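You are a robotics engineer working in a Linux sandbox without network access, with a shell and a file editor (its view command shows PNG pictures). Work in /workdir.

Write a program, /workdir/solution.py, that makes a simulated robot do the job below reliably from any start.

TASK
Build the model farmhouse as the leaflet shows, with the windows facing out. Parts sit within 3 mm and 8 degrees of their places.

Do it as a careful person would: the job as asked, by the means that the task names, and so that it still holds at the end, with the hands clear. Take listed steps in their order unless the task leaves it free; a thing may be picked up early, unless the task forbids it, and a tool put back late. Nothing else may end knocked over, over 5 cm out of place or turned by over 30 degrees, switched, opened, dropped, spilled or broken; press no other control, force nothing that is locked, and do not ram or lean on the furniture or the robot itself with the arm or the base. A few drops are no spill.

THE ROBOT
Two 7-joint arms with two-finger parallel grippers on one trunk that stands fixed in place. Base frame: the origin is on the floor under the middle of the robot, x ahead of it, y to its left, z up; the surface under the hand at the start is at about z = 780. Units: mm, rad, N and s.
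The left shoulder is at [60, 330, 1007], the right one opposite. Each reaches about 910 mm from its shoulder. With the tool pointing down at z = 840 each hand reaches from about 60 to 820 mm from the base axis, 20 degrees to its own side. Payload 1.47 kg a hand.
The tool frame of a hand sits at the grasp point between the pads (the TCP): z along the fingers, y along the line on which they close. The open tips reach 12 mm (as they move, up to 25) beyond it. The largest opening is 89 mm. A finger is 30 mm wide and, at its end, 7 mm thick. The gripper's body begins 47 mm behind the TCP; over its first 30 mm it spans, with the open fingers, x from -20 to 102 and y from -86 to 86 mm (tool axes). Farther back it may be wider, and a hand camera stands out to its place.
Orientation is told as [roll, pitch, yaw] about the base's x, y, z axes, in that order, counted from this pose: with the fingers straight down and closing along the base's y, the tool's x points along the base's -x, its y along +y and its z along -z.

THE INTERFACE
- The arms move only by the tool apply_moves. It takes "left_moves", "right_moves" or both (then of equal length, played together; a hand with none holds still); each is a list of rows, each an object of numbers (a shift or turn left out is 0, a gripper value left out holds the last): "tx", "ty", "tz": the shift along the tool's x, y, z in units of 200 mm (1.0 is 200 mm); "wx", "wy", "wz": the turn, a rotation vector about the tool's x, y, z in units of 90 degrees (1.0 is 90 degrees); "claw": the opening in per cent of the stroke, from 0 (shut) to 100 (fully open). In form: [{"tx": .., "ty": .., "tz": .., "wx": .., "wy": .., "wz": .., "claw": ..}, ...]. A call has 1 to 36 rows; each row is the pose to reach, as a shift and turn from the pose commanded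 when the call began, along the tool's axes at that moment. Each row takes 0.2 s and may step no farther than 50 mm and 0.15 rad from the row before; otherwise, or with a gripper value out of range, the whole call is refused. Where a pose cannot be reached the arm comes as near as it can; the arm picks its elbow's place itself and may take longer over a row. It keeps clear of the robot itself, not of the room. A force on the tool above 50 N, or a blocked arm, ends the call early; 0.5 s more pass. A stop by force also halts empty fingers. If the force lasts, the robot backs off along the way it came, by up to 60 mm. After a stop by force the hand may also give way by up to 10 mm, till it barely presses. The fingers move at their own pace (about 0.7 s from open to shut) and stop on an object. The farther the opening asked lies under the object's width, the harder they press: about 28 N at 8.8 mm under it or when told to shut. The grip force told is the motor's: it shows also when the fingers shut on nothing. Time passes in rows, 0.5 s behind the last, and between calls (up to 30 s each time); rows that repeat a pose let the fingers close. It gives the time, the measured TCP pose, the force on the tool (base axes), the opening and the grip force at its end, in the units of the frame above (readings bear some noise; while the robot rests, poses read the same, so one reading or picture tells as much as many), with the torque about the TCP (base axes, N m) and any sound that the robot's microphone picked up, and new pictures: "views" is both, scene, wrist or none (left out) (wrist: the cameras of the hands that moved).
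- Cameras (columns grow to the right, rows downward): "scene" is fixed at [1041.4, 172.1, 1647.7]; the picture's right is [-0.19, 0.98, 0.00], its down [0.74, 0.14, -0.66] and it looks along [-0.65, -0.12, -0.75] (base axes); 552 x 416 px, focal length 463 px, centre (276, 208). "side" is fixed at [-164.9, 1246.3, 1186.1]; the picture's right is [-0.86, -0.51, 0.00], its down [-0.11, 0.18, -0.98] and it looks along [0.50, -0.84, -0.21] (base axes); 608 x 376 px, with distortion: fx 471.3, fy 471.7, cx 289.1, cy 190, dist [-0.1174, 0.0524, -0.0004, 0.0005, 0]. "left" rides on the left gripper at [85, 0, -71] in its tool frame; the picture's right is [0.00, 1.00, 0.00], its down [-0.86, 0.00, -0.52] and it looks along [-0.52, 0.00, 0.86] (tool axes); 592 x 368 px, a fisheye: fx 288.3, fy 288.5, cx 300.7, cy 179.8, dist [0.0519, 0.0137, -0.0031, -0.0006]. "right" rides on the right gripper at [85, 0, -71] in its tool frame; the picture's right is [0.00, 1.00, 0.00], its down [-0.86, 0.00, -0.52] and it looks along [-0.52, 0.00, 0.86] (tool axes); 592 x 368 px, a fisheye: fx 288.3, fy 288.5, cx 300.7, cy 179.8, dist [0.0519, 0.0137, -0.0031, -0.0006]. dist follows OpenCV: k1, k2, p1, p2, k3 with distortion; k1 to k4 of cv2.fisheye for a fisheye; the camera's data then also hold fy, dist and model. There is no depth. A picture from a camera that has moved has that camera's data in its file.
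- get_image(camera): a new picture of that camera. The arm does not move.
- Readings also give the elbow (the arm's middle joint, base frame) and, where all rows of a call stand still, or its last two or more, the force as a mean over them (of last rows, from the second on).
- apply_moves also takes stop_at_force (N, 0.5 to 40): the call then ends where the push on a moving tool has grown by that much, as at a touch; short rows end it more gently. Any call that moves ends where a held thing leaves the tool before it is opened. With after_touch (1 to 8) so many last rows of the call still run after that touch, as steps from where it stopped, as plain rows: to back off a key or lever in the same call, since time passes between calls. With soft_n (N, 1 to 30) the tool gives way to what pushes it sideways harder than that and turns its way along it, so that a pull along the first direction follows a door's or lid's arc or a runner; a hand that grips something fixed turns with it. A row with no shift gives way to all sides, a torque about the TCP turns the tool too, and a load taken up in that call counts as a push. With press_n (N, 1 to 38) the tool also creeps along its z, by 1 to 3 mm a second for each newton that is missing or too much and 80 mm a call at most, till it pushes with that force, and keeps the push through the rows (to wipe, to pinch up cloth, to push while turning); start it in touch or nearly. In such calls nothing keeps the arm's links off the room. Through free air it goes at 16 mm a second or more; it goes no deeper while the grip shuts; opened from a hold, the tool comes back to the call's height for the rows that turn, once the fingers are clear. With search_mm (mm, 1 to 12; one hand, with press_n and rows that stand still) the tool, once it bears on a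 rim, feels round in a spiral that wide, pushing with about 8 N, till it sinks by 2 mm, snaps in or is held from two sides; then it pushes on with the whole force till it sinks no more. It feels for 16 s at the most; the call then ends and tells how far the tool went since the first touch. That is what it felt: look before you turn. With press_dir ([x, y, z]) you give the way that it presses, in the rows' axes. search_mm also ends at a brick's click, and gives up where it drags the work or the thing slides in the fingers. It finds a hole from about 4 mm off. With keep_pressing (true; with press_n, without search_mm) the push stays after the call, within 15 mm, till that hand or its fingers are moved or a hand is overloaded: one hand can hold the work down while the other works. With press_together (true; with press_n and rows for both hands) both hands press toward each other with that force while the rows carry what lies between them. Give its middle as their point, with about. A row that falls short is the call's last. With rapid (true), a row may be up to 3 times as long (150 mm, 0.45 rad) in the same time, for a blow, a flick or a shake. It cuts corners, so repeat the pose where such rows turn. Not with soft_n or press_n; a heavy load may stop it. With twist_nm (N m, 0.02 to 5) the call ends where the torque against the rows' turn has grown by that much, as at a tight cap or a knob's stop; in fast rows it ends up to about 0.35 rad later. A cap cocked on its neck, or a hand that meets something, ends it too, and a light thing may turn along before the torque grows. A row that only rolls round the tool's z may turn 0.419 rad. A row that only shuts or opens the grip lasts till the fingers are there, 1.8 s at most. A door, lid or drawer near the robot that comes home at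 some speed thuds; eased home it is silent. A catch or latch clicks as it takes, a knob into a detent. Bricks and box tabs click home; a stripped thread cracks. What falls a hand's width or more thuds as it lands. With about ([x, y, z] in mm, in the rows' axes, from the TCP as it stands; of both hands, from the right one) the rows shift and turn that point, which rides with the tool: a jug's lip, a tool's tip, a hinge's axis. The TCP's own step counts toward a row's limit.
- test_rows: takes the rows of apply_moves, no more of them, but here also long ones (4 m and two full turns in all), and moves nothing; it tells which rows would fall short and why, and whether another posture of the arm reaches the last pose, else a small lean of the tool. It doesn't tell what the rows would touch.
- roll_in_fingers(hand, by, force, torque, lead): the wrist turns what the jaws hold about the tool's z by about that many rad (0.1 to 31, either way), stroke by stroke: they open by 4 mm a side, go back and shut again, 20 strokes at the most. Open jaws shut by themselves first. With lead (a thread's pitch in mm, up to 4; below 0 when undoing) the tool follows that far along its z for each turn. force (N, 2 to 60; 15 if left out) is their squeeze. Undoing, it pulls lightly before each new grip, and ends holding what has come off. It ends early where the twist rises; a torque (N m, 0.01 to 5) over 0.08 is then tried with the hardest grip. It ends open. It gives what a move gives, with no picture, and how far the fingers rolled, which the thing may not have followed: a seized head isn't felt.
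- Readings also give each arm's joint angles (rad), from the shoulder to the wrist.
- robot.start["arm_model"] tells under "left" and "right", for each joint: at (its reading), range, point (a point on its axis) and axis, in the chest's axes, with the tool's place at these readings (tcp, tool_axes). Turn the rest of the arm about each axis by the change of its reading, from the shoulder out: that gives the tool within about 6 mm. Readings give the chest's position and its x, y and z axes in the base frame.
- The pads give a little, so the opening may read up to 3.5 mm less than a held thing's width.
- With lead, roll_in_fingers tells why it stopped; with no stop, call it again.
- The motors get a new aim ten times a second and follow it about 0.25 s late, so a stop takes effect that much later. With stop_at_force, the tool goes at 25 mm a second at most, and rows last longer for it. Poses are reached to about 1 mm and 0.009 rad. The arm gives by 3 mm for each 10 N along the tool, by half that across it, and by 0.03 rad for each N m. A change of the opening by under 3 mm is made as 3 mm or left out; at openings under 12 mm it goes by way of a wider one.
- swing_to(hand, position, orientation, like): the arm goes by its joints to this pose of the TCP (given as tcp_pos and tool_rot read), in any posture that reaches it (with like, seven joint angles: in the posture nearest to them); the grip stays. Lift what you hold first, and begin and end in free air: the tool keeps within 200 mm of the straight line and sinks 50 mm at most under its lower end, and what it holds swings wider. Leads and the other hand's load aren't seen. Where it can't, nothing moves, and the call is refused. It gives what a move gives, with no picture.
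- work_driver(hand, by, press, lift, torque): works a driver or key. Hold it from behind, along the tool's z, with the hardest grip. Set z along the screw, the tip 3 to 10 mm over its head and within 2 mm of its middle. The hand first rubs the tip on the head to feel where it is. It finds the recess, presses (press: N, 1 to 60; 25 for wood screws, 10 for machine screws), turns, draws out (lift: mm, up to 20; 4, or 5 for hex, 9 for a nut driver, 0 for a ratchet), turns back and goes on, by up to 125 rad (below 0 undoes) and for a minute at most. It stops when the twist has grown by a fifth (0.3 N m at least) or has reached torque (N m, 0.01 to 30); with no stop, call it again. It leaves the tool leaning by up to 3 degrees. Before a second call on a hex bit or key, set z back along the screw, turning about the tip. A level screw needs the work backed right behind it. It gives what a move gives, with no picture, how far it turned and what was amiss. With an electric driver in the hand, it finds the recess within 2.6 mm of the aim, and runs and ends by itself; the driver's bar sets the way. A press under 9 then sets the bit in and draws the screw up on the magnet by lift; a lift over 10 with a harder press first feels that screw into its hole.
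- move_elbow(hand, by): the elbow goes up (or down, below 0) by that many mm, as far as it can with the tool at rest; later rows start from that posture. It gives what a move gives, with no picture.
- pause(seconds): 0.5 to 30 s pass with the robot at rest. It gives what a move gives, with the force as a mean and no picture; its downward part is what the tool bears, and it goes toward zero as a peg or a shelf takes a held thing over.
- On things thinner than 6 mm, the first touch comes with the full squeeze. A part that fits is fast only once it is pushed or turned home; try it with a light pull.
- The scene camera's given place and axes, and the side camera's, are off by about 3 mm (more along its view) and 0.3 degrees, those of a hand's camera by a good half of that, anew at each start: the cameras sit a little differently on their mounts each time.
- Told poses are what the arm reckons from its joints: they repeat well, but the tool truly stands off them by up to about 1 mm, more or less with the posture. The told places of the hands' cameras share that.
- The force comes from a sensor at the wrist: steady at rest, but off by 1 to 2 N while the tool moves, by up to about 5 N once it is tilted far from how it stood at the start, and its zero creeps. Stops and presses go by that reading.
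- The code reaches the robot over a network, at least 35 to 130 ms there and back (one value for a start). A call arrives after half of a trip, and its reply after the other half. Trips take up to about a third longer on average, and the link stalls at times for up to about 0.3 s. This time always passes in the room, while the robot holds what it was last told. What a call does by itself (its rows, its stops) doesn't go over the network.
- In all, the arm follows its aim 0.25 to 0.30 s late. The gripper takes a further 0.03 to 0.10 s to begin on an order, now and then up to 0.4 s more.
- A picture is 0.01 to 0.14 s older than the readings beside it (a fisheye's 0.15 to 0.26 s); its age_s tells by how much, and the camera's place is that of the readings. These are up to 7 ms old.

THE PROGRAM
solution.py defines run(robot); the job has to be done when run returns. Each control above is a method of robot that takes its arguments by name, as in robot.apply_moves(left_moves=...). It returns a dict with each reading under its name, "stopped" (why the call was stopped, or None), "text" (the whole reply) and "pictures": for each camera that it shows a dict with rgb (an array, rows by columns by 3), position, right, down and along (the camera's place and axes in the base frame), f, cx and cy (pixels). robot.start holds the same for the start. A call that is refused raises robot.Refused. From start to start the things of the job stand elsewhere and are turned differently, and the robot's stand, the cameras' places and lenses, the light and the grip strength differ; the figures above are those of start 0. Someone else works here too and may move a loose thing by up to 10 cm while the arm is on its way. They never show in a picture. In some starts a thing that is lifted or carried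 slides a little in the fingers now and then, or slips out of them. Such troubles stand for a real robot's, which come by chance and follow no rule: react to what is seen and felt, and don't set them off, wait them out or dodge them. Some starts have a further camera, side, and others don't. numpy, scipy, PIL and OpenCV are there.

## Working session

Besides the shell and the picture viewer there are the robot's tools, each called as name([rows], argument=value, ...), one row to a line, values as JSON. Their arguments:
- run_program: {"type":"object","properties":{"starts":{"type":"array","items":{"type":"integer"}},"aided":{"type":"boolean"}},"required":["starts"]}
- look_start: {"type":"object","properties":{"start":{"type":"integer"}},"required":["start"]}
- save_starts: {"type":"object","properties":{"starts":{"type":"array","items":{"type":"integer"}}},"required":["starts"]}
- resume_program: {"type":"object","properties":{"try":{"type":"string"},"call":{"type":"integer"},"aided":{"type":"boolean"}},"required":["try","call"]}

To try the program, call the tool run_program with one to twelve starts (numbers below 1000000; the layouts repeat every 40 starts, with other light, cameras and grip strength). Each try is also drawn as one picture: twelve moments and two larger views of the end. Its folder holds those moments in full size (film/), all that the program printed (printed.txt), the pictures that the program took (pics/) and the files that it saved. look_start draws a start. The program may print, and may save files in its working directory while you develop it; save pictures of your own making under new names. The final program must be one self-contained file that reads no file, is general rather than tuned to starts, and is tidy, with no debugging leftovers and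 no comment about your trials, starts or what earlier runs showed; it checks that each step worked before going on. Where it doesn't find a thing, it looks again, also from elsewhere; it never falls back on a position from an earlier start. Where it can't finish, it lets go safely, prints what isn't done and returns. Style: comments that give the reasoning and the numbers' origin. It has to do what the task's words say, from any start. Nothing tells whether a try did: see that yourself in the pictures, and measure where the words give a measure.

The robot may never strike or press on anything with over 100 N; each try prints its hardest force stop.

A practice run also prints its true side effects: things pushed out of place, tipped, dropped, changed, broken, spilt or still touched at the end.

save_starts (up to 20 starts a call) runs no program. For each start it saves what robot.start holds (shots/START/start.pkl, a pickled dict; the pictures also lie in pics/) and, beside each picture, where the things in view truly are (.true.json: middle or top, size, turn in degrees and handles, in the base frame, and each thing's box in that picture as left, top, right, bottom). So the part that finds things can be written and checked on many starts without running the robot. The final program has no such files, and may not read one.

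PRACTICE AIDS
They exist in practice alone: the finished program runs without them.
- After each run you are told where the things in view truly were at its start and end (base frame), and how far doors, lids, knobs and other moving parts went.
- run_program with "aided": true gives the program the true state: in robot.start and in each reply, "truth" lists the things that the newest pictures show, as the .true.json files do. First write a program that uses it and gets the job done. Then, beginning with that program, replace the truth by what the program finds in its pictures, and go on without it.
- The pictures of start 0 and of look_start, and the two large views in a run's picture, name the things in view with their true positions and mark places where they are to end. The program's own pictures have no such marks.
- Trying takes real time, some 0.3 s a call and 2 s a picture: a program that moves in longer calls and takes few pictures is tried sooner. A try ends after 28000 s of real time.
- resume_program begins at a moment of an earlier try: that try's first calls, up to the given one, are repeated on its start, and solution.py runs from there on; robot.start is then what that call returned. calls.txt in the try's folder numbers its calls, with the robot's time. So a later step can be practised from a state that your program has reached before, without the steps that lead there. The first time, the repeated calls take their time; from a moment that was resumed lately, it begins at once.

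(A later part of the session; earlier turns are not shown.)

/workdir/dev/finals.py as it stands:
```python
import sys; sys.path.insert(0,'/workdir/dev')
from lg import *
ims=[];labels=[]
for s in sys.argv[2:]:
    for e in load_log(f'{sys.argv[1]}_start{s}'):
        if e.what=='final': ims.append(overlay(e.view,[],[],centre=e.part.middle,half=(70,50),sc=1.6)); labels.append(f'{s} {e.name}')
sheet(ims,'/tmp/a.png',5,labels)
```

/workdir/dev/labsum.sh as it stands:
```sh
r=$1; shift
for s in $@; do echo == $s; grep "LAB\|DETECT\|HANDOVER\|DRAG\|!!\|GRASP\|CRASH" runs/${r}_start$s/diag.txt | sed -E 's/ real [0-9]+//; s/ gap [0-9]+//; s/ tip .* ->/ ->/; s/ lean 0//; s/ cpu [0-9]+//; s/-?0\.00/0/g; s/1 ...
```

run_program(starts=[3,4,15,16])

```text
start 3: the program ran to its end; ended at 623 s after 320 calls; force stops 0; side effects: farm spire on the floor; picture: runs/022_start3/film.png
truly, at the start (base frame, mm): farmhouse base middle [701.0, -100.0, 817.0], turned -90.0 degrees; model balcony middle [568.0, -219.0, 800.0], turned -156.0 degrees; model water trough middle [788.0, -331.0, 798.0], turned -178.0 degrees; long beam middle [612.0, 335.0, 798.0], turned 0.0 degrees; long beam middle [612.0, 294.0, 798.0], turned 0.0 degrees; short beam middle [612.0, 171.0, 798.0], turned 0.0 degrees; short beam middle [588.0, -54.0, 798.0], turned -109.0 degrees; window beam middle [721.0, 285.0, 798.0], turned -90.0 degrees; window beam middle [721.0, 120.0, 798.0], turned -90.0 degrees; short beam middle [616.0, 58.0, 798.0], turned 47.0 degrees; short beam middle [540.0, -5.0, 798.0], turned -89.0 degrees; long beam middle [612.0, 253.0, 798.0], turned 0.0 degrees; long beam middle [612.0, 212.0, 798.0], turned 0.0 degrees; short beam middle [783.0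, 336.0, 798.0], turned -80.0 degrees; short beam middle [770.0, 120.0, 798.0], turned -90.0 degrees; model gable middle [565.0, -475.0, 809.0], turned -90.0 degrees
truly, at the end (base frame, mm): farmhouse base middle [701.0, -100.0, 817.0], turned -90.0 degrees; model balcony middle [570.0, -201.0, 800.0], turned 78.0 degrees; model water trough middle [788.0, -331.0, 798.0], turned -178.0 degrees; long beam middle [612.0, 335.0, 798.0], turned 0.0 degrees; long beam middle [612.0, 294.0, 798.0], turned 0.0 degrees; short beam middle [612.0, 171.0, 798.0], turned 0.0 degrees; short beam middle [588.0, -54.0, 798.0], turned -109.0 degrees; window beam middle [721.0, 285.0, 798.0], turned -90.0 degrees; window beam middle [721.0, 120.0, 798.0], turned -90.0 degrees; short beam middle [616.0, 58.0, 798.0], turned 47.0 degrees; short beam middle [540.0, -5.0, 798.0], turned -89.0 degrees; long beam middle [612.0, 253.0, 798.0], turned 0.0 degrees; long beam middle [612.0, 212.0, 798.0], turned 0.0 degrees; short beam middle [783.0, 336.0, 798.0], turned -80.0 degrees; short beam middle [770.0, 120.0, 798.0], turned -90.0 degrees; model gable middle [565.0, -475.0, 809.0], turned -90.0 degrees

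start 4: the program ran to its end; ended at 1492 s after 668 calls; force stops 0; side effects: farm spire is still touched; picture: runs/022_start4/film.png
truly, at the start (base frame, mm): farmhouse base middle [443.0, 9.0, 817.0], turned -90.0 degrees; model balcony middle [291.0, -5.0, 800.0], turned -91.0 degrees; model water trough middle [326.0, 30.0, 798.0], turned -27.0 degrees; long beam middle [360.0, 485.0, 787.0], turned -5.0 degrees; long beam middle [352.0, 403.0, 798.0], turned 0.0 degrees; short beam middle [353.0, 280.0, 798.0], turned 0.0 degrees; short beam middle [353.0, 239.0, 798.0], turned 0.0 degrees; window beam middle [461.0, 394.0, 798.0], turned -90.0 degrees; window beam middle [462.0, 229.0, 798.0], turned -90.0 degrees; short beam middle [353.0, 198.0, 798.0], turned 0.0 degrees; short beam middle [324.0, 141.0, 798.0], turned 4.0 degrees; long beam middle [352.0, 362.0, 798.0], turned 0.0 degrees; long beam middle [352.0, 321.0, 798.0], turned 0.0 degrees; short beam middle [549.0, 426.0, 798.0], turned -161.0 degrees; short beam middle [557.0, 235.0, 796.0], turned -167.0 degrees; model gable middle [441.0, -236.0, 809.0], turned -180.0 degrees
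truly, at the end (base frame, mm): farmhouse base middle [443.0, 9.0, 817.0], turned -90.0 degrees; model balcony middle [313.0, -186.0, 800.0], turned 124.0 degrees; model water trough middle [427.0, -142.0, 798.0], turned 60.0 degrees; long beam middle [360.0, 485.0, 787.0], turned -5.0 degrees; long beam middle [352.0, 403.0, 798.0], turned 0.0 degrees; short beam middle [353.0, 280.0, 798.0], turned 0.0 degrees; short beam middle [353.0, 239.0, 798.0], turned 0.0 degrees; window beam middle [461.0, 394.0, 798.0], turned -90.0 degrees; window beam middle [462.0, 229.0, 798.0], turned -90.0 degrees; short beam middle [353.0, 198.0, 798.0], turned 0.0 degrees; short beam middle [324.0, 141.0, 798.0], turned 4.0 degrees; long beam middle [352.0, 362.0, 798.0], turned 0.0 degrees; long beam middle [352.0, 321.0, 798.0], turned 0.0 degrees; short beam middle [549.0, 426.0, 798.0], turned -161.0 degrees; short beam middle [557.0, 235.0, 796.0], turned -167.0 degrees; model gable middle [441.0, -236.0, 809.0], turned -180.0 degrees
[233] the left arm has no way to where it is needed
[597] the balcony is no longer where it was

start 15: the program ran to its end; ended at 1162 s after 497 calls; force stops 0; side effects: none; picture: runs/022_start15/film.png
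truly, at the start (base frame, mm): farmhouse base middle [401.0, 0.0, 817.0], turned -90.0 degrees; model balcony middle [374.0, -222.0, 800.0], turned 164.0 degrees; model water trough middle [273.0, -95.0, 798.0], turned 87.0 degrees; long beam middle [312.0, 435.0, 798.0], turned 0.0 degrees; long beam middle [312.0, 394.0, 798.0], turned 0.0 degrees; short beam middle [312.0, 271.0, 798.0], turned 0.0 degrees; short beam middle [312.0, 230.0, 798.0], turned 0.0 degrees; window beam middle [417.0, 428.0, 798.0], turned -82.0 degrees; window beam middle [421.0, 220.0, 798.0], turned -90.0 degrees; short beam middle [312.0, 189.0, 798.0], turned 0.0 degrees; short beam middle [402.0, 126.0, 798.0], turned 0.0 degrees; long beam middle [312.0, 353.0, 798.0], turned 0.0 degrees; long beam middle [312.0, 312.0, 798.0], turned 0.0 degrees; short beam middle [496.0, 403.0, 798.0], turned 51.0 degrees; short beam middle [465.0, 240.0, 798.0], turned 72.0 degrees; model gable middle [246.0, -240.0, 809.0], turned -87.0 degrees
truly, at the end (base frame, mm): farmhouse base middle [394.0, -29.0, 817.0], turned -90.0 degrees; model balcony middle [268.0, -11.0, 800.0], turned 101.0 degrees; model water trough middle [398.0, -210.0, 798.0], turned 120.0 degrees; long beam middle [312.0, 435.0, 798.0], turned 0.0 degrees; long beam middle [312.0, 394.0, 798.0], turned 0.0 degrees; short beam middle [312.0, 271.0, 798.0], turned 0.0 degrees; short beam middle [312.0, 230.0, 798.0], turned 0.0 degrees; window beam middle [417.0, 428.0, 798.0], turned -82.0 degrees; window beam middle [421.0, 220.0, 798.0], turned -90.0 degrees; short beam middle [312.0, 189.0, 798.0], turned 0.0 degrees; short beam middle [402.0, 126.0, 798.0], turned 0.0 degrees; long beam middle [312.0, 353.0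, 798.0], turned 0.0 degrees; long beam middle [312.0, 312.0, 798.0], turned 0.0 degrees; short beam middle [496.0, 403.0, 798.0], turned 51.0 degrees; short beam middle [465.0, 240.0, 798.0], turned 72.0 degrees; model gable middle [246.0, -240.0, 809.0], turned -87.0 degrees
[220] the fingers missed the spire
[262] something lies where the trough was to be set down
[431] the right arm cannot get out of the way

start 16: the program ran to its end; ended at 1179 s after 423 calls; force stops 0; side effects: none; picture: runs/022_start16/film.png
truly, at the start (base frame, mm): farmhouse base middle [501.0, 50.0, 817.0], turned -90.0 degrees; model balcony middle [441.0, -185.0, 800.0], turned -25.0 degrees; model water trough middle [488.0, -107.0, 798.0], turned -98.0 degrees; long beam middle [412.0, 485.0, 798.0], turned 0.0 degrees; long beam middle [412.0, 444.0, 798.0], turned 0.0 degrees; short beam middle [439.0, 303.0, 798.0], turned -10.0 degrees; short beam middle [575.0, 390.0, 798.0], turned -16.0 degrees; window beam middle [497.0, 485.0, 798.0], turned -91.0 degrees; window beam middle [521.0, 270.0, 798.0], turned -90.0 degrees; short beam middle [375.0, 214.0, 798.0], turned -24.0 degrees; short beam middle [378.0, 80.0, 798.0], turned 120.0 degrees; long beam middle [412.0, 403.0, 798.0], turned 0.0 degrees; long beam middle [412.0, 362.0, 798.0], turned 0.0 degrees; short beam middle [584.0, 505.0, 798.0], turned 61.0 degrees; short beam middle [570.0, 270.0, 798.0], turned -90.0 degrees; model gable middle [365.0, -325.0, 809.0], turned -90.0 degrees
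truly, at the end (base frame, mm): farmhouse base middle [501.0, 50.0, 817.0], turned -90.0 degrees; model balcony middle [454.0, 231.0, 800.0], turned -30.0 degrees; model water trough middle [368.0, -6.0, 798.0], turned 30.0 degrees; long beam middle [412.0, 485.0, 798.0], turned 0.0 degrees; long beam middle [412.0, 444.0, 798.0], turned 0.0 degrees; short beam middle [439.0, 303.0, 798.0], turned -10.0 degrees; short beam middle [575.0, 390.0, 798.0], turned -16.0 degrees; window beam middle [497.0, 485.0, 798.0], turned -91.0 degrees; window beam middle [521.0, 270.0, 798.0], turned -90.0 degrees; short beam middle [375.0, 214.0, 798.0], turned -24.0 degrees; short beam middle [378.0, 80.0, 798.0], turned 120.0 degrees; long beam middle [412.0, 403.0, 798.0], turned 0.0 degrees; long beam middle [412.0, 362.0, 798.0], turned 0.0 degrees; short beam middle [584.0, 505.0, 798.0], turned 61.0 degrees; short beam middle [570.0, 270.0, 798.0], turned -90.0 degrees; model gable middle [365.0, -325.0, 809.0], turned -90.0 degrees
[343] the left arm was stopped on its way (stopped in row 19 (left hand): the held thing left the tool; the commanded pose is now the measured one)
```

```bash
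cd /workdir && bash dev/labsum.sh 022 3 4 15 16
```

```text
== 3
 49] DETECT turret 0.47 at 549 -160 799 up 0 1 0
 49] GRASP right turret at 549 -160 799 cost 4.8 tilt 30/43 -> 562 97 793
 67] !! LAB OK turret 1 563 96 810
 89] DETECT spire
116] DETECT spire
144] DETECT spire
144] !! LAB not found spire
144] !! LAB no plan trough
146] GRASP right balcony at 568 -218 800 cost 5.1 tilt 30/32 -> 572 -191 865
165] DETECT balcony 0.52 at 555 -194 800 up 0 1 0
220] GRASP left balcony at 555 -194 800 cost 5.4 tilt 30/43 -> 593 -234 792
240] !! LAB OK balcony 1 593 -233 801
240] !! LAB no plan trough
259] DETECT balcony 0.50 at 570 -201 799 up 0 0 1
318] !! LAB OK balcony 0 569 -201 801
== 4
 52] DETECT turret 0.47 at 334 -77 799 up 0 1 0
 52] GRASP left turret at 334 -77 799 cost 5.1 tilt 30/43 -> 322 -83 792
 70] !! LAB OK turret 1 322 -84 810
 90] DETECT spire 0.73 at 374 -147 798 up 0 0.92 -0.39
 90] HANDOVER? spire
 90] GRASP right spire at 374 -147 798 cost 0.3 tilt 8/8 -> 501 -158 804
104] HANDOVER? spire
104] GRASP right spire at 501 -141 798 cost 0.6 tilt 8/8 -> 351 -159 804
118] HANDOVER? spire
118] GRASP right spire at 351 -142 798 cost 0.6 tilt 8/8 -> 501 -158 804
132] HANDOVER? spire
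132] GRASP right spire at 502 -142 798 cost 1.6 tilt 8/8 -> 351 -159 804
146] HANDOVER? spire
146] GRASP right spire at 351 -142 798 cost 1.6 tilt 8/8 -> 501 -158 804
160] HANDOVER? spire
160] GRASP right spire at 501 -141 798 cost 2.1 tilt 22/22 -> 351 -127 804
174] HANDOVER? spire
174] GRASP right spire at 351 -143 797 cost 0.2 tilt 7/7 -> 501 -126 804
188] GRASP right spire at 502 -143 798 cost 6.7 tilt 53/26 -> 427 -144 796
202] GRASP right trough at 326 30 798 cost 5.3 tilt 30/31 -> 328 6 882
224] DETECT trough 0.62 at 341 4 798 up 1 0 0
224] GRASP left trough at 341 4 798 cost 5.8 tilt 15/49 -> 307 -188 793
233] !! the left arm has no way to where it is needed
253] DETECT trough 0.57 at 486 -142 798 up 0 0 1
255] !! LAB OK trough 1 486 -142 798
308] DETECT balcony 0.52 at 335 8 800 up 0 0 1
310] !! LAB OK balcony 0 335 8 801
345] DETECT spire
373] DETECT spire
402] DETECT spire
402] !! LAB not found spire
402] GRASP left trough at 486 -142 798 cost 5.9 tilt 15/45 -> 434 -143 857
423] DETECT trough 0.62 at 421 -143 798 up -1 0 0
478] GRASP left trough at 421 -143 798 cost 5.1 tilt 30/34 -> 426 -143 793
497] !! LAB OK trough 1 427 -142 799
518] DETECT balcony 0.56 at 331 3 800 up 0 1 0
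575] GRASP left balcony at 331 3 800 cost 5.4 tilt 15/49 -> 352 -157 794
597] !! the balcony is no longer where it was
607] DETECT balcony 0.55 at 313 -185 800 up 0 0 1
666] !! LAB OK balcony 2 312 -186 800
== 15
 51] DETECT turret 0.46 at 293 4 798 up 0 1 0
 51] GRASP left turret at 293 4 798 cost 5.5 tilt 15/58 -> 399 -149 792
 75] !! LAB OK turret 1 399 -150 809
113] DETECT spire 0.71 at 293 -5 797 up 0 0.92 -0.39
113] HANDOVER? spire
113] GRASP left spire at 293 -5 797 cost 0.5 tilt 7/7 -> 460 -142 804
127] HANDOVER? spire
127] GRASP left spire at 475 -148 801 cost 0.5 tilt 7/7 -> 271 2 805
141] HANDOVER? spire
141] GRASP left spire at 279 16 800 cost 0.4 tilt 7/7 -> 460 -142 804
155] HANDOVER? spire
155] GRASP left spire at 473 -150 801 cost 1.3 tilt 28/7 -> 271 2 805
169] HANDOVER? spire
169] GRASP left spire at 279 15 799 cost 1.4 tilt 7/7 -> 460 -142 804
183] HANDOVER? spire
185] GRASP right spire at 473 -152 801 cost 1.0 tilt 8/8 -> 265 -6 805
200] HANDOVER? spire
200] GRASP right spire at 279 -15 799 cost 0.2 tilt 7/7 -> 460 -142 804
214] HANDOVER? spire
214] GRASP right spire at 475 -146 800 cost 2.1 tilt 22/22 -> 265 -6 805
220] !! the fingers missed the spire
231] DETECT spire 0.54 at 477 -148 798 up 0 0.92 -0.39
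231] GRASP right trough at 273 -93 800 cost 4.6 tilt 30/30 -> 287 -0 889
252] DETECT trough 0.61 at 274 -1 797 up 1 0 0
252] GRASP left trough at 274 -1 797 cost 5.8 tilt 30/34 -> 308 -150 793
262] !! something lies where the trough was to be set down
285] DETECT trough 0.58 at 278 -0 797 up 1 0 0
285] GRASP left trough at 278 -0 797 cost 5.5 tilt 30/34 -> 309 -149 793
303] !! LAB OK trough 2 307 -150 799
324] DETECT balcony 0.52 at 284 -15 799 up 0 0 1
328] !! LAB OK balcony 0 283 -15 801
328] !! LAB no plan spire
431] !! the right arm cannot get out of the way
446] DETECT trough 0.65 at 292 123 798 up 1 0 0
448] GRASP right trough at 292 123 798 cost 5.4 tilt 30/34 -> 398 -209 793
464] !! LAB OK trough 2 398 -210 798
490] DETECT balcony 0.50 at 268 -11 799 up 0 0 1
495] !! LAB OK balcony 0 267 -11 801
== 16
 52] DETECT turret 0.49 at 413 -24 798 up 0 1 0
 52] HANDOVER? turret
 52] DRAG turret 413 -24 798 left by -28 11 0 tilt 0
 74] DETECT turret 0.47 at 402 -18 799 up 0 1 0
 74] GRASP left turret at 402 -18 799 cost 6.4 tilt 15/58 -> 559 -100 792
 93] !! LAB OK turret 2 557 -101 809
114] DETECT spire 0.66 at 339 -3 796 up -0.07 0.87 -0.49
114] HANDOVER? spire
114] GRASP left spire at 339 -3 796 cost 0.4 tilt 4/7 -> 424 -116 804
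128] HANDOVER? spire
128] GRASP left spire at 421 -100 798 cost 0.5 tilt 7/7 -> 387 4 805
142] HANDOVER? spire
142] GRASP left spire at 379 -10 798 cost 0.5 tilt 7/7 -> 424 -116 804
156] HANDOVER? spire
156] GRASP left spire at 424 -100 798 cost 1.5 tilt 7/7 -> 387 4 805
170] HANDOVER? spire
170] GRASP left spire at 379 -10 798 cost 1.5 tilt 7/7 -> 424 -116 804
184] HANDOVER? spire
186] GRASP right spire at 425 -100 798 cost 3.9 tilt 28/7 -> 365 -2 805
200] HANDOVER? spire
200] GRASP right spire at 379 -9 799 cost 0.4 tilt 8/8 -> 424 -116 804
214] HANDOVER? spire
214] GRASP right spire at 426 -99 798 cost 1.5 tilt 8/8 -> 365 -2 805
230] GRASP left trough at 488 -107 798 cost 5.6 tilt 15/45 -> 449 -106 880
251] DETECT trough 0.62 at 455 -96 797 up 1 0 0
253] GRASP left trough at 455 -96 797 cost 5.6 tilt 30/34 -> 379 156 793
270] !! LAB OK trough 1 378 153 798
292] DETECT balcony 0.53 at 464 -90 799 up 0 0 1
294] !! LAB OK balcony 0 464 -89 799
315] DETECT spire 0.69 at 407 -49 797 up 0 0.92 -0.39
315] HANDOVER? spire
318] GRASP right spire at 407 -49 797 cost 6.3 tilt 22/22 -> 454 -176 804
334] GRASP left spire at 454 -159 799 cost 8.3 tilt 53/26 -> 456 -145 796
343] !! the left arm was stopped on its way (stopped in row 19 (left hand): the held thing left the tool; the comm
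357] DETECT spire 0.71 at 439 -148 807 up 0 0 1
359] !! LAB OK spire 2 438 -148 808
380] DETECT trough 0.56 at 368 -6 797 up 0 0 1
384] !! LAB OK trough 0 368 -7 796
405] DETECT balcony 0.51 at 452 -93 800 up 0 1 0
405] GRASP left balcony at 452 -93 800 cost 5.7 tilt 15/49 -> 453 229 794
421] !! LAB OK balcony 1 453 230 801
```

```bash
cd /workdir; awk -F'[|\\]]' '$2+0>=326 && $2+0<=447' runs/022_start15/diag.txt | cut -c1-210 | uniq -s 12 -w 50 | head -40; echo; awk -F'[|\\]]' '($2+0>=188 && $2+0<=202)||($2+0>=224 && $2+0<=234)||($2+0>=310 && $2+0<=346)' runs/022_start4/diag.txt | cut -c1-190 | head -40
```

```text
[ 917|328]   confirm balcony 0.55 -0.5 0.2 1.8 / 0.5 0.5 0.1
[ 917|328] !! LAB OK balcony 0 283 -15 801
[ 917|328] !! LAB no plan spire
[ 917|328] GRASP right trough at 307 -150 799 cost 4.7 gap 54 tilt 31/30 lean 0 tip 5 0 7 -> 301 117 879 real 1306
[ 917|329]   test_rows: right hand would fall short: row 3, 4, 5, 6, 7, 8, 9, 10 (row 3: joint 1, 2 at its end (1 is at the shoulder); short by 9.0 mm and 0.035 rad; another posture of the arm reaches the last 
[ 917|330]   test_rows: right hand would fall short: row 5, 6, 7, 8, 9, 10, 11, 12 (row 5: joint 1, 2 at its end (1 is at the shoulder); short by 17.0 mm and 0.087 rad; another posture of the arm reaches the la
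[ 917|331]   test_rows: right hand would fall short: row 7, 8, 9, 10, 11, 12, 13, 14 (row 7: joint 1, 2 at its end (1 is at the shoulder); short by 15.0 mm and 0.07 rad; another posture of the arm reaches the l
[ 917|332]   test_rows: right hand would fall short: row 2, 3, 4, 5, 6, 7, 8, 9, 10, 11, 12, 13 (row 2: joint 1, 7 at its end (1 is at the shoulder); short by 9.0 mm and 0.0 rad; another posture of the arm reac
[ 917|333]   test_rows: right hand would fall short: row 3, 4, 5, 6, 7, 8, 9, 10, 11, 12, 13, 14 (row 3: joint 1, 7 at its end (1 is at the shoulder); short by 21.0 mm and 0.0 rad; another posture of the arm re
[ 917|334]   test_rows: right hand would fall short: row 10, 11, 12, 13, 14, 15, 16 (row 10: joint 1, 2 at its end (1 is at the shoulder); short by 18.0 mm and 0.087 rad; another posture of the arm reaches the 
[ 917|335]   test_rows: right hand would fall short: row 3, 6, 7, 8, 9, 10, 11, 12, 13, 14, 15 (row 3: joint 1, 7 at its end (1 is at the shoulder); short by 20.0 mm and 0.0 rad; another posture of the arm reac
[ 917|336]   test_rows: right hand would fall short: row 15, 16, 17, 18, 19 (row 15: joint 1, 2 at its end (1 is at the shoulder); short by 36.0 mm and 0.0 rad; another posture of the arm reaches the last pose)
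[ 917|337]   test_rows: right hand would fall short: row 8, 9, 10, 11, 12, 13, 14, 15, 16, 17 (row 8: joint 1, 2 at its end (1 is at the shoulder); short by 3.0 mm and 0.017 rad; another posture of the arm reac
[ 917|338]   test_rows: right hand would fall short: row 13, 14, 15, 16, 17, 18, 19 (row 13: joint 1, 2 at its end (1 is at the shoulder); short by 19.0 mm and 0.122 rad; another posture of the arm reaches the 
[ 917|339]   test_rows: right hand would fall short: row 3, 4, 5, 6, 7, 8, 9, 10, 11, 12, 13, 14, 15, 16, 17, 18, 19, 20 (row 3: joint 1, 7 at its end (1 is at the shoulder); short by 35.0 mm and 0.0 rad; anoth
[ 917|341]   test_rows: right hand would fall short: row 5, 6, 7, 8, 9, 10, 11, 12, 13, 14, 15, 16, 24, 25, 26, 27, 28, 29, 30, 31, 32, 33, 34, 35 (row 5: joint 1, 7 at its end (1 is at the shoulder); short by 
[ 917|342]   test_rows: right hand would fall short: row 6, 7, 8, 9, 10, 11, 12, 13, 14, 15, 16, 17, 23, 24, 25, 26, 27, 28, 29, 30, 31, 32, 33, 34 (row 6: joint 1, 7 at its end (1 is at the shoulder); short by
[ 917|344]   test_rows: right hand would fall short: row 5, 6, 7, 8, 9, 10, 11, 12, 13, 14, 15, 23, 24, 25, 26, 27, 28, 29, 30, 31, 32, 33, 34 (row 5: joint 1, 7 at its end (1 is at the shoulder); short by 12.0
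[ 917|346]   test_rows: right hand would fall short: row 7, 8, 9, 10, 11, 12, 13, 14, 15, 16, 17, 18, 23, 24, 25, 26, 27, 28, 29, 30, 31, 32 (row 7: joint 1, 7 at its end (1 is at the shoulder); short by 17.0 m
[ 917|347]   test_rows: right hand would fall short: row 6, 7, 8, 9, 10, 11, 12, 13, 14, 15, 16, 23, 24, 25, 26, 27, 28, 29, 30, 31, 32, 33, 34 (row 6: joint 1, 7 at its end (1 is at the shoulder); short by 23.
[ 917|348]   test_rows: right hand would fall short: row 3, 4, 5, 6, 7, 8, 9, 10, 11, 12, 13, 14, 15, 22, 23, 24, 25, 26, 27, 28, 29, 30, 31, 32, 33, 34 (row 3: joint 1, 7 at its end (1 is at the shoulder); sho
[ 917|349]   test_rows: right hand would fall short: row 8, 9, 10, 11, 12, 13, 14, 15, 16, 17, 18, 22, 23, 24, 25, 26, 27, 28, 29, 30, 31, 32, 33, 34, 35, 36 (row 8: joint 1, 7 at its end (1 is at the shoulder)
[ 917|350]   test_rows: right hand would fall short: row 6, 7, 8, 9, 10, 11, 12, 13, 14, 15, 16, 23, 24, 25, 26, 27, 28, 29, 30, 31, 32, 33 (row 6: joint 1, 7 at its end (1 is at the shoulder); short by 8.0 mm 
[ 917|351]   test_rows: right hand would fall short: row 3, 4, 5, 6, 7, 8, 9, 10, 11, 12, 13, 14, 15, 22, 23, 24, 25, 26, 27, 28, 29, 30, 31, 32, 33, 34 (row 3: joint 1, 7 at its end (1 is at the shoulder); sho
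[ 917|353]   test_rows: right hand would fall short: row 7, 8, 9, 10, 11, 12, 13, 14, 15, 16, 17, 18, 19, 20, 21, 22, 23, 24, 25, 26, 27, 28, 29, 30, 31, 32, 33, 34, 35, 36 (row 7: joint 1 at its end (1 is at t
[ 917|354]   test_rows: right hand would fall short: row 4, 5, 6, 7, 8, 9, 10, 11, 12, 13, 14, 15, 22, 23, 24, 25, 26, 27, 28, 29, 30, 31, 32, 33, 34 (row 4: joint 1, 7 at its end (1 is at the shoulder); short 
[ 917|355]   test_rows: right hand would fall short: row 8, 9, 10, 11, 12, 13, 14, 15, 16, 17, 18, 19, 20, 21, 22, 23, 24, 25, 26, 27, 28, 29, 30, 31, 32, 33, 34, 35, 36 (row 8: the arm would meet the robot's b
[ 917|356]   test_rows: right hand would fall short: row 5, 6, 7, 8, 9, 10, 11, 12, 13, 14, 15, 16, 17, 25, 26, 27, 28, 29, 30, 31, 32, 33, 34, 35, 36 (row 5: joint 1, 7 at its end (1 is at the shoulder); short
[ 917|357]   test_rows: right hand would fall short: row 6, 7, 8, 9, 10, 11, 12, 13, 14, 15, 16, 17, 24, 25, 26, 27, 28, 29, 30, 31, 32, 33, 34, 35, 36 (row 6: joint 1, 7 at its end (1 is at the shoulder); shor
[ 917|359]   test_rows: right hand would fall short: row 5, 6, 7, 8, 9, 10, 11, 12, 13, 14, 15, 16, 24, 25, 26, 27, 28, 29, 30, 31, 32, 33, 34, 35, 36 (row 5: joint 1, 7 at its end (1 is at the shoulder); short
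[ 917|361]   test_rows: right hand would fall short: row 7, 8, 9, 10, 11, 12, 13, 14, 15, 16, 17, 18, 24, 25, 26, 27, 28, 29, 30, 31, 32, 33, 34, 35, 36 (row 7: joint 1, 7 at its end (1 is at the shoulder); sho
[ 917|362]   test_rows: right hand would fall short: row 6, 7, 8, 9, 10, 11, 12, 13, 14, 15, 16, 17, 24, 25, 26, 27, 28, 29, 30, 31, 32, 33, 34, 35, 36 (row 6: joint 1, 7 at its end (1 is at the shoulder); shor
[ 917|363]   test_rows: right hand would fall short: row 4, 5, 6, 7, 8, 9, 10, 11, 12, 13, 14, 15, 16, 17, 18, 19, 20, 21, 22, 23, 24, 25, 26, 27, 28, 29 (row 4: joint 1, 7 at its end (1 is at the shoulder); sh
[ 917|364]   test_rows: right hand would fall short: row 8, 9, 10, 11, 12, 13, 14, 15, 16, 17, 18, 19, 23, 24, 25, 26, 27, 28, 29, 30, 31, 32, 33, 34, 35, 36 (row 8: joint 1, 7 at its end (1 is at the shoulder)
[ 917|365]   test_rows: right hand would fall short: row 7, 8, 9, 10, 11, 12, 13, 14, 15, 16, 17, 24, 25, 26, 27, 28, 29, 30, 31, 32, 33, 34, 35, 36 (row 7: joint 1, 7 at its end (1 is at the shoulder); short b
[ 917|366]   test_rows: right hand would fall short: row 4, 5, 6, 7, 8, 9, 10, 11, 12, 13, 14, 15, 16, 17, 18, 19, 20, 21, 22, 23, 24, 25, 26, 27, 28, 29 (row 4: joint 1, 7 at its end (1 is at the shoulder); sh
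[ 917|367]   test_rows: right hand would fall short: row 5, 6, 7, 8, 9, 10, 11, 12, 13, 14, 15, 16, 17, 18, 19, 20, 21, 22, 23, 24, 25, 26, 27, 28, 29, 30 (row 5: joint 1, 7 at its end (1 is at the shoulder); s
[ 917|368]   test_rows: right hand would fall short: row 7, 8, 9, 10, 11, 12, 13, 14, 15, 16, 17, 18, 19, 20, 21, 22, 23, 24, 25, 26, 27, 28, 29, 30, 31, 32, 33, 34, 35, 36 (row 7: the arm would meet the robot'
[ 917|369]   test_rows: right hand would fall short: row 8, 9, 10, 11, 12, 13, 14, 15, 16, 17, 18, 19, 20, 21, 22, 23, 24, 25, 26, 27, 28, 29, 30, 31 (row 8: joint 1, 7 at its end (1 is at the shoulder); short 
[ 917|370]   test_rows: right hand would fall short: row 9, 10, 11, 12, 13, 14, 15, 16, 17, 18, 19, 20, 21, 22, 23, 24, 25, 26, 27, 28, 29, 30, 31, 32, 33 (row 9: the arm would meet the robot's body; short by 1

[ 566|188]   confirm spire 0.46 -0.3 -0.1 0.3 / 0.3 0.1 0.5
[ 566|188] EASE spire 502 -143 798 up 0.00 0.92 -0.39
[ 566|188] GRASP right spire at 502 -143 798 cost 6.7 gap 33 tilt 53/26 lean 0 tip -0 -2 4 -> 427 -144 796 real 866
[ 586|190]   confirm spire 0.46 -0.0 -0.8 0.6 / 0.8 -0.0 1.2
[ 590|192]   lower 0.7 off 0.4 -0.3 0.0 / -0.0 0.3 0.3 F -0.4 0.1 -0.2 -
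[ 597|196]   load 0.20 0.7 -0.2 -0.5 / -0.1 -0.1 0.2 gap 24.4
[ 601|198]   lower 0.7 off -0.3 0.0 0.0 / 0.1 0.3 0.3 F -0.1 -0.2 -0.2 stopped in row 12
[ 606|202]   confirm spire 0.67 2.5 2.6 0.0 / 0.1 0.2 0.9
[ 606|202] GRASP right trough at 326 30 798 cost 5.3 gap 54 tilt 30/31 lean 0 tip -3 0 11 -> 328 6 882 real 906
[ 643|224] DETECT trough cpu 3 0.62 at 341 4 798 up 1.00 -0.00 0.00
[ 643|224] FIND 5 views; missing []
[ 643|224] EASE trough 341 4 798 up 1.00 -0.00 0.00
[ 643|224] GRASP left trough at 341 4 798 cost 5.8 gap 54 tilt 15/49 lean 0 tip -1 0 10 -> 307 -188 793 real 949
[ 658|226]   confirm trough 0.63 0.9 0.3 -0.0 / 0.1 -1.5 0.1
[ 663|228]   lower 0.4 off 0.1 -0.2 0.0 / 0.0 0.1 0.1 F -0.2 -0.4 -0.1 -
[ 666|231]   test_rows: left hand would fall short: row 12, 13 (row 12: the arm would meet the other arm; short by 33.0 mm and 0.0 rad; no clear posture reaches the last pose from here; it d
[ 666|232]   test_rows: left hand would fall short: row 13, 14, 15 (row 13: the arm would meet the other arm; short by 5.0 mm and 0.0 rad; no clear posture reaches the last pose from here; i
[ 666|233]   test_rows: left hand would fall short: row 16, 17, 18 (row 16: the arm would meet the other arm; short by 12.0 mm and 0.0 rad; no clear posture reaches the last pose from here; 
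[ 666|233] !! the left arm has no way to where it is needed
[ 782|310]   confirm balcony 0.50 -0.5 0.1 1.3 / -0.1 0.6 0.2
[ 782|310] !! LAB OK balcony 0 335 8 801
[ 782|310] GRASP left spire at 428 -140 807 cost 7.1 gap 33 tilt 15/45 lean 0 tip 0 -0 4 -> 318 90 893 real 1144
[ 782|311]   test_rows: left hand would fall short: row 7, 8, 9 (row 7: joint 1 at its end (1 is at the shoulder); short by 5.0 mm and 0.017 rad; another posture of the arm reaches the last 
[ 782|312]   test_rows: left hand would fall short: row 9, 10, 11 (row 9: joint 1 at its end (1 is at the shoulder); short by 38.0 mm and 0.087 rad; another posture of the arm reaches the la
[ 782|313]   test_rows: left hand would fall short: row 10, 11, 12, 13 (row 10: joint 1 at its end (1 is at the shoulder); short by 38.0 mm and 0.087 rad; another posture of the arm reaches 
[ 782|314]   test_rows: left hand would fall short: row 11 (row 11: joint 1 at its end (1 is at the shoulder); short by 22.0 mm and 0.0 rad; another posture of the arm reaches the last pose)
[ 782|315]   test_rows: left hand would fall short: row 10, 11, 12, 13, 14, 15, 16 (row 10: joint 1 at its end (1 is at the shoulder); short by 10.0 mm and 0.017 rad; another posture of the 
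[ 782|316]   test_rows: left hand would fall short: row 13 (row 13: joint 1 at its end (1 is at the shoulder); short by 29.0 mm and 0.0 rad; another posture of the arm reaches the last pose)
[ 782|317]   test_rows: left hand would fall short: row 15 (row 15: joint 1 at its end (1 is at the shoulder); short by 39.0 mm and 0.0 rad; another posture of the arm reaches the last pose)
[ 782|318]   test_rows: left hand would fall short: row 16 (row 16: joint 1 at its end (1 is at the shoulder); short by 20.0 mm and 0.0 rad; another posture of the arm reaches the last pose)
[ 782|319]   test_rows: left hand would fall short: row 18 (row 18: joint 1 at its end (1 is at the shoulder); short by 23.0 mm and 0.0 rad; another posture of the arm reaches the last pose)
[ 796|322]   swing left 139 -> -15 0.1 -0.4 0.0 / -0.0 -0.1 -0.1
[ 803|324]   confirm spire 0.59 0.2 -0.2 1.0 / 0.0 -0.0 0.1
[ 807|326]   lower -0.1 off -0.0 -0.6 -0.0 / 0.1 -0.0 -0.1 F -0.3 -0.6 0.0 -
[ 815|330] !! LAB DROP spire 305 82 901
[ 850|345] DETECT spire cpu 1
[ 850|345] FIND 5 views; missing ['spire']
```

```bash
cd /workdir; ls; wc -l src/*; cat build.sh; ls dev
```

```text
__pycache__
build.sh
dev
lst.py
mont.py
pics
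runs
shots
solution.py
src
start0
stats.py
   207 src/a_geometry.py
   195 src/b_models.py
   148 src/c_view.py
   130 src/d_arm.py
   175 src/e_scene.py
   289 src/f_find.py
   237 src/g_plan.py
   221 src/h_handle.py
   338 src/i_job.py
  1940 total
cd /workdir; cat src/[a-z]_*.py > solution.py; if [ "$1" = diag ]; then cat dev/diag.py >> solution.py; fi; python -m py_compile solution.py && wc -l solution.py
__pycache__
det
det.sh
diag.py
ed.py
finals.py
fingerfit.py
geo.py
labsum.sh
lg.py
lib.py
meas.pkl
measure.py
param.py
pk.py
seat.py
summ.py
surv.py
t_ease.py
t_lab.py
tdet.py
tfind.py
tload.py
toffer.py
toffer2.py
tplan.py
tref.py
vv.py
xbase.py
```

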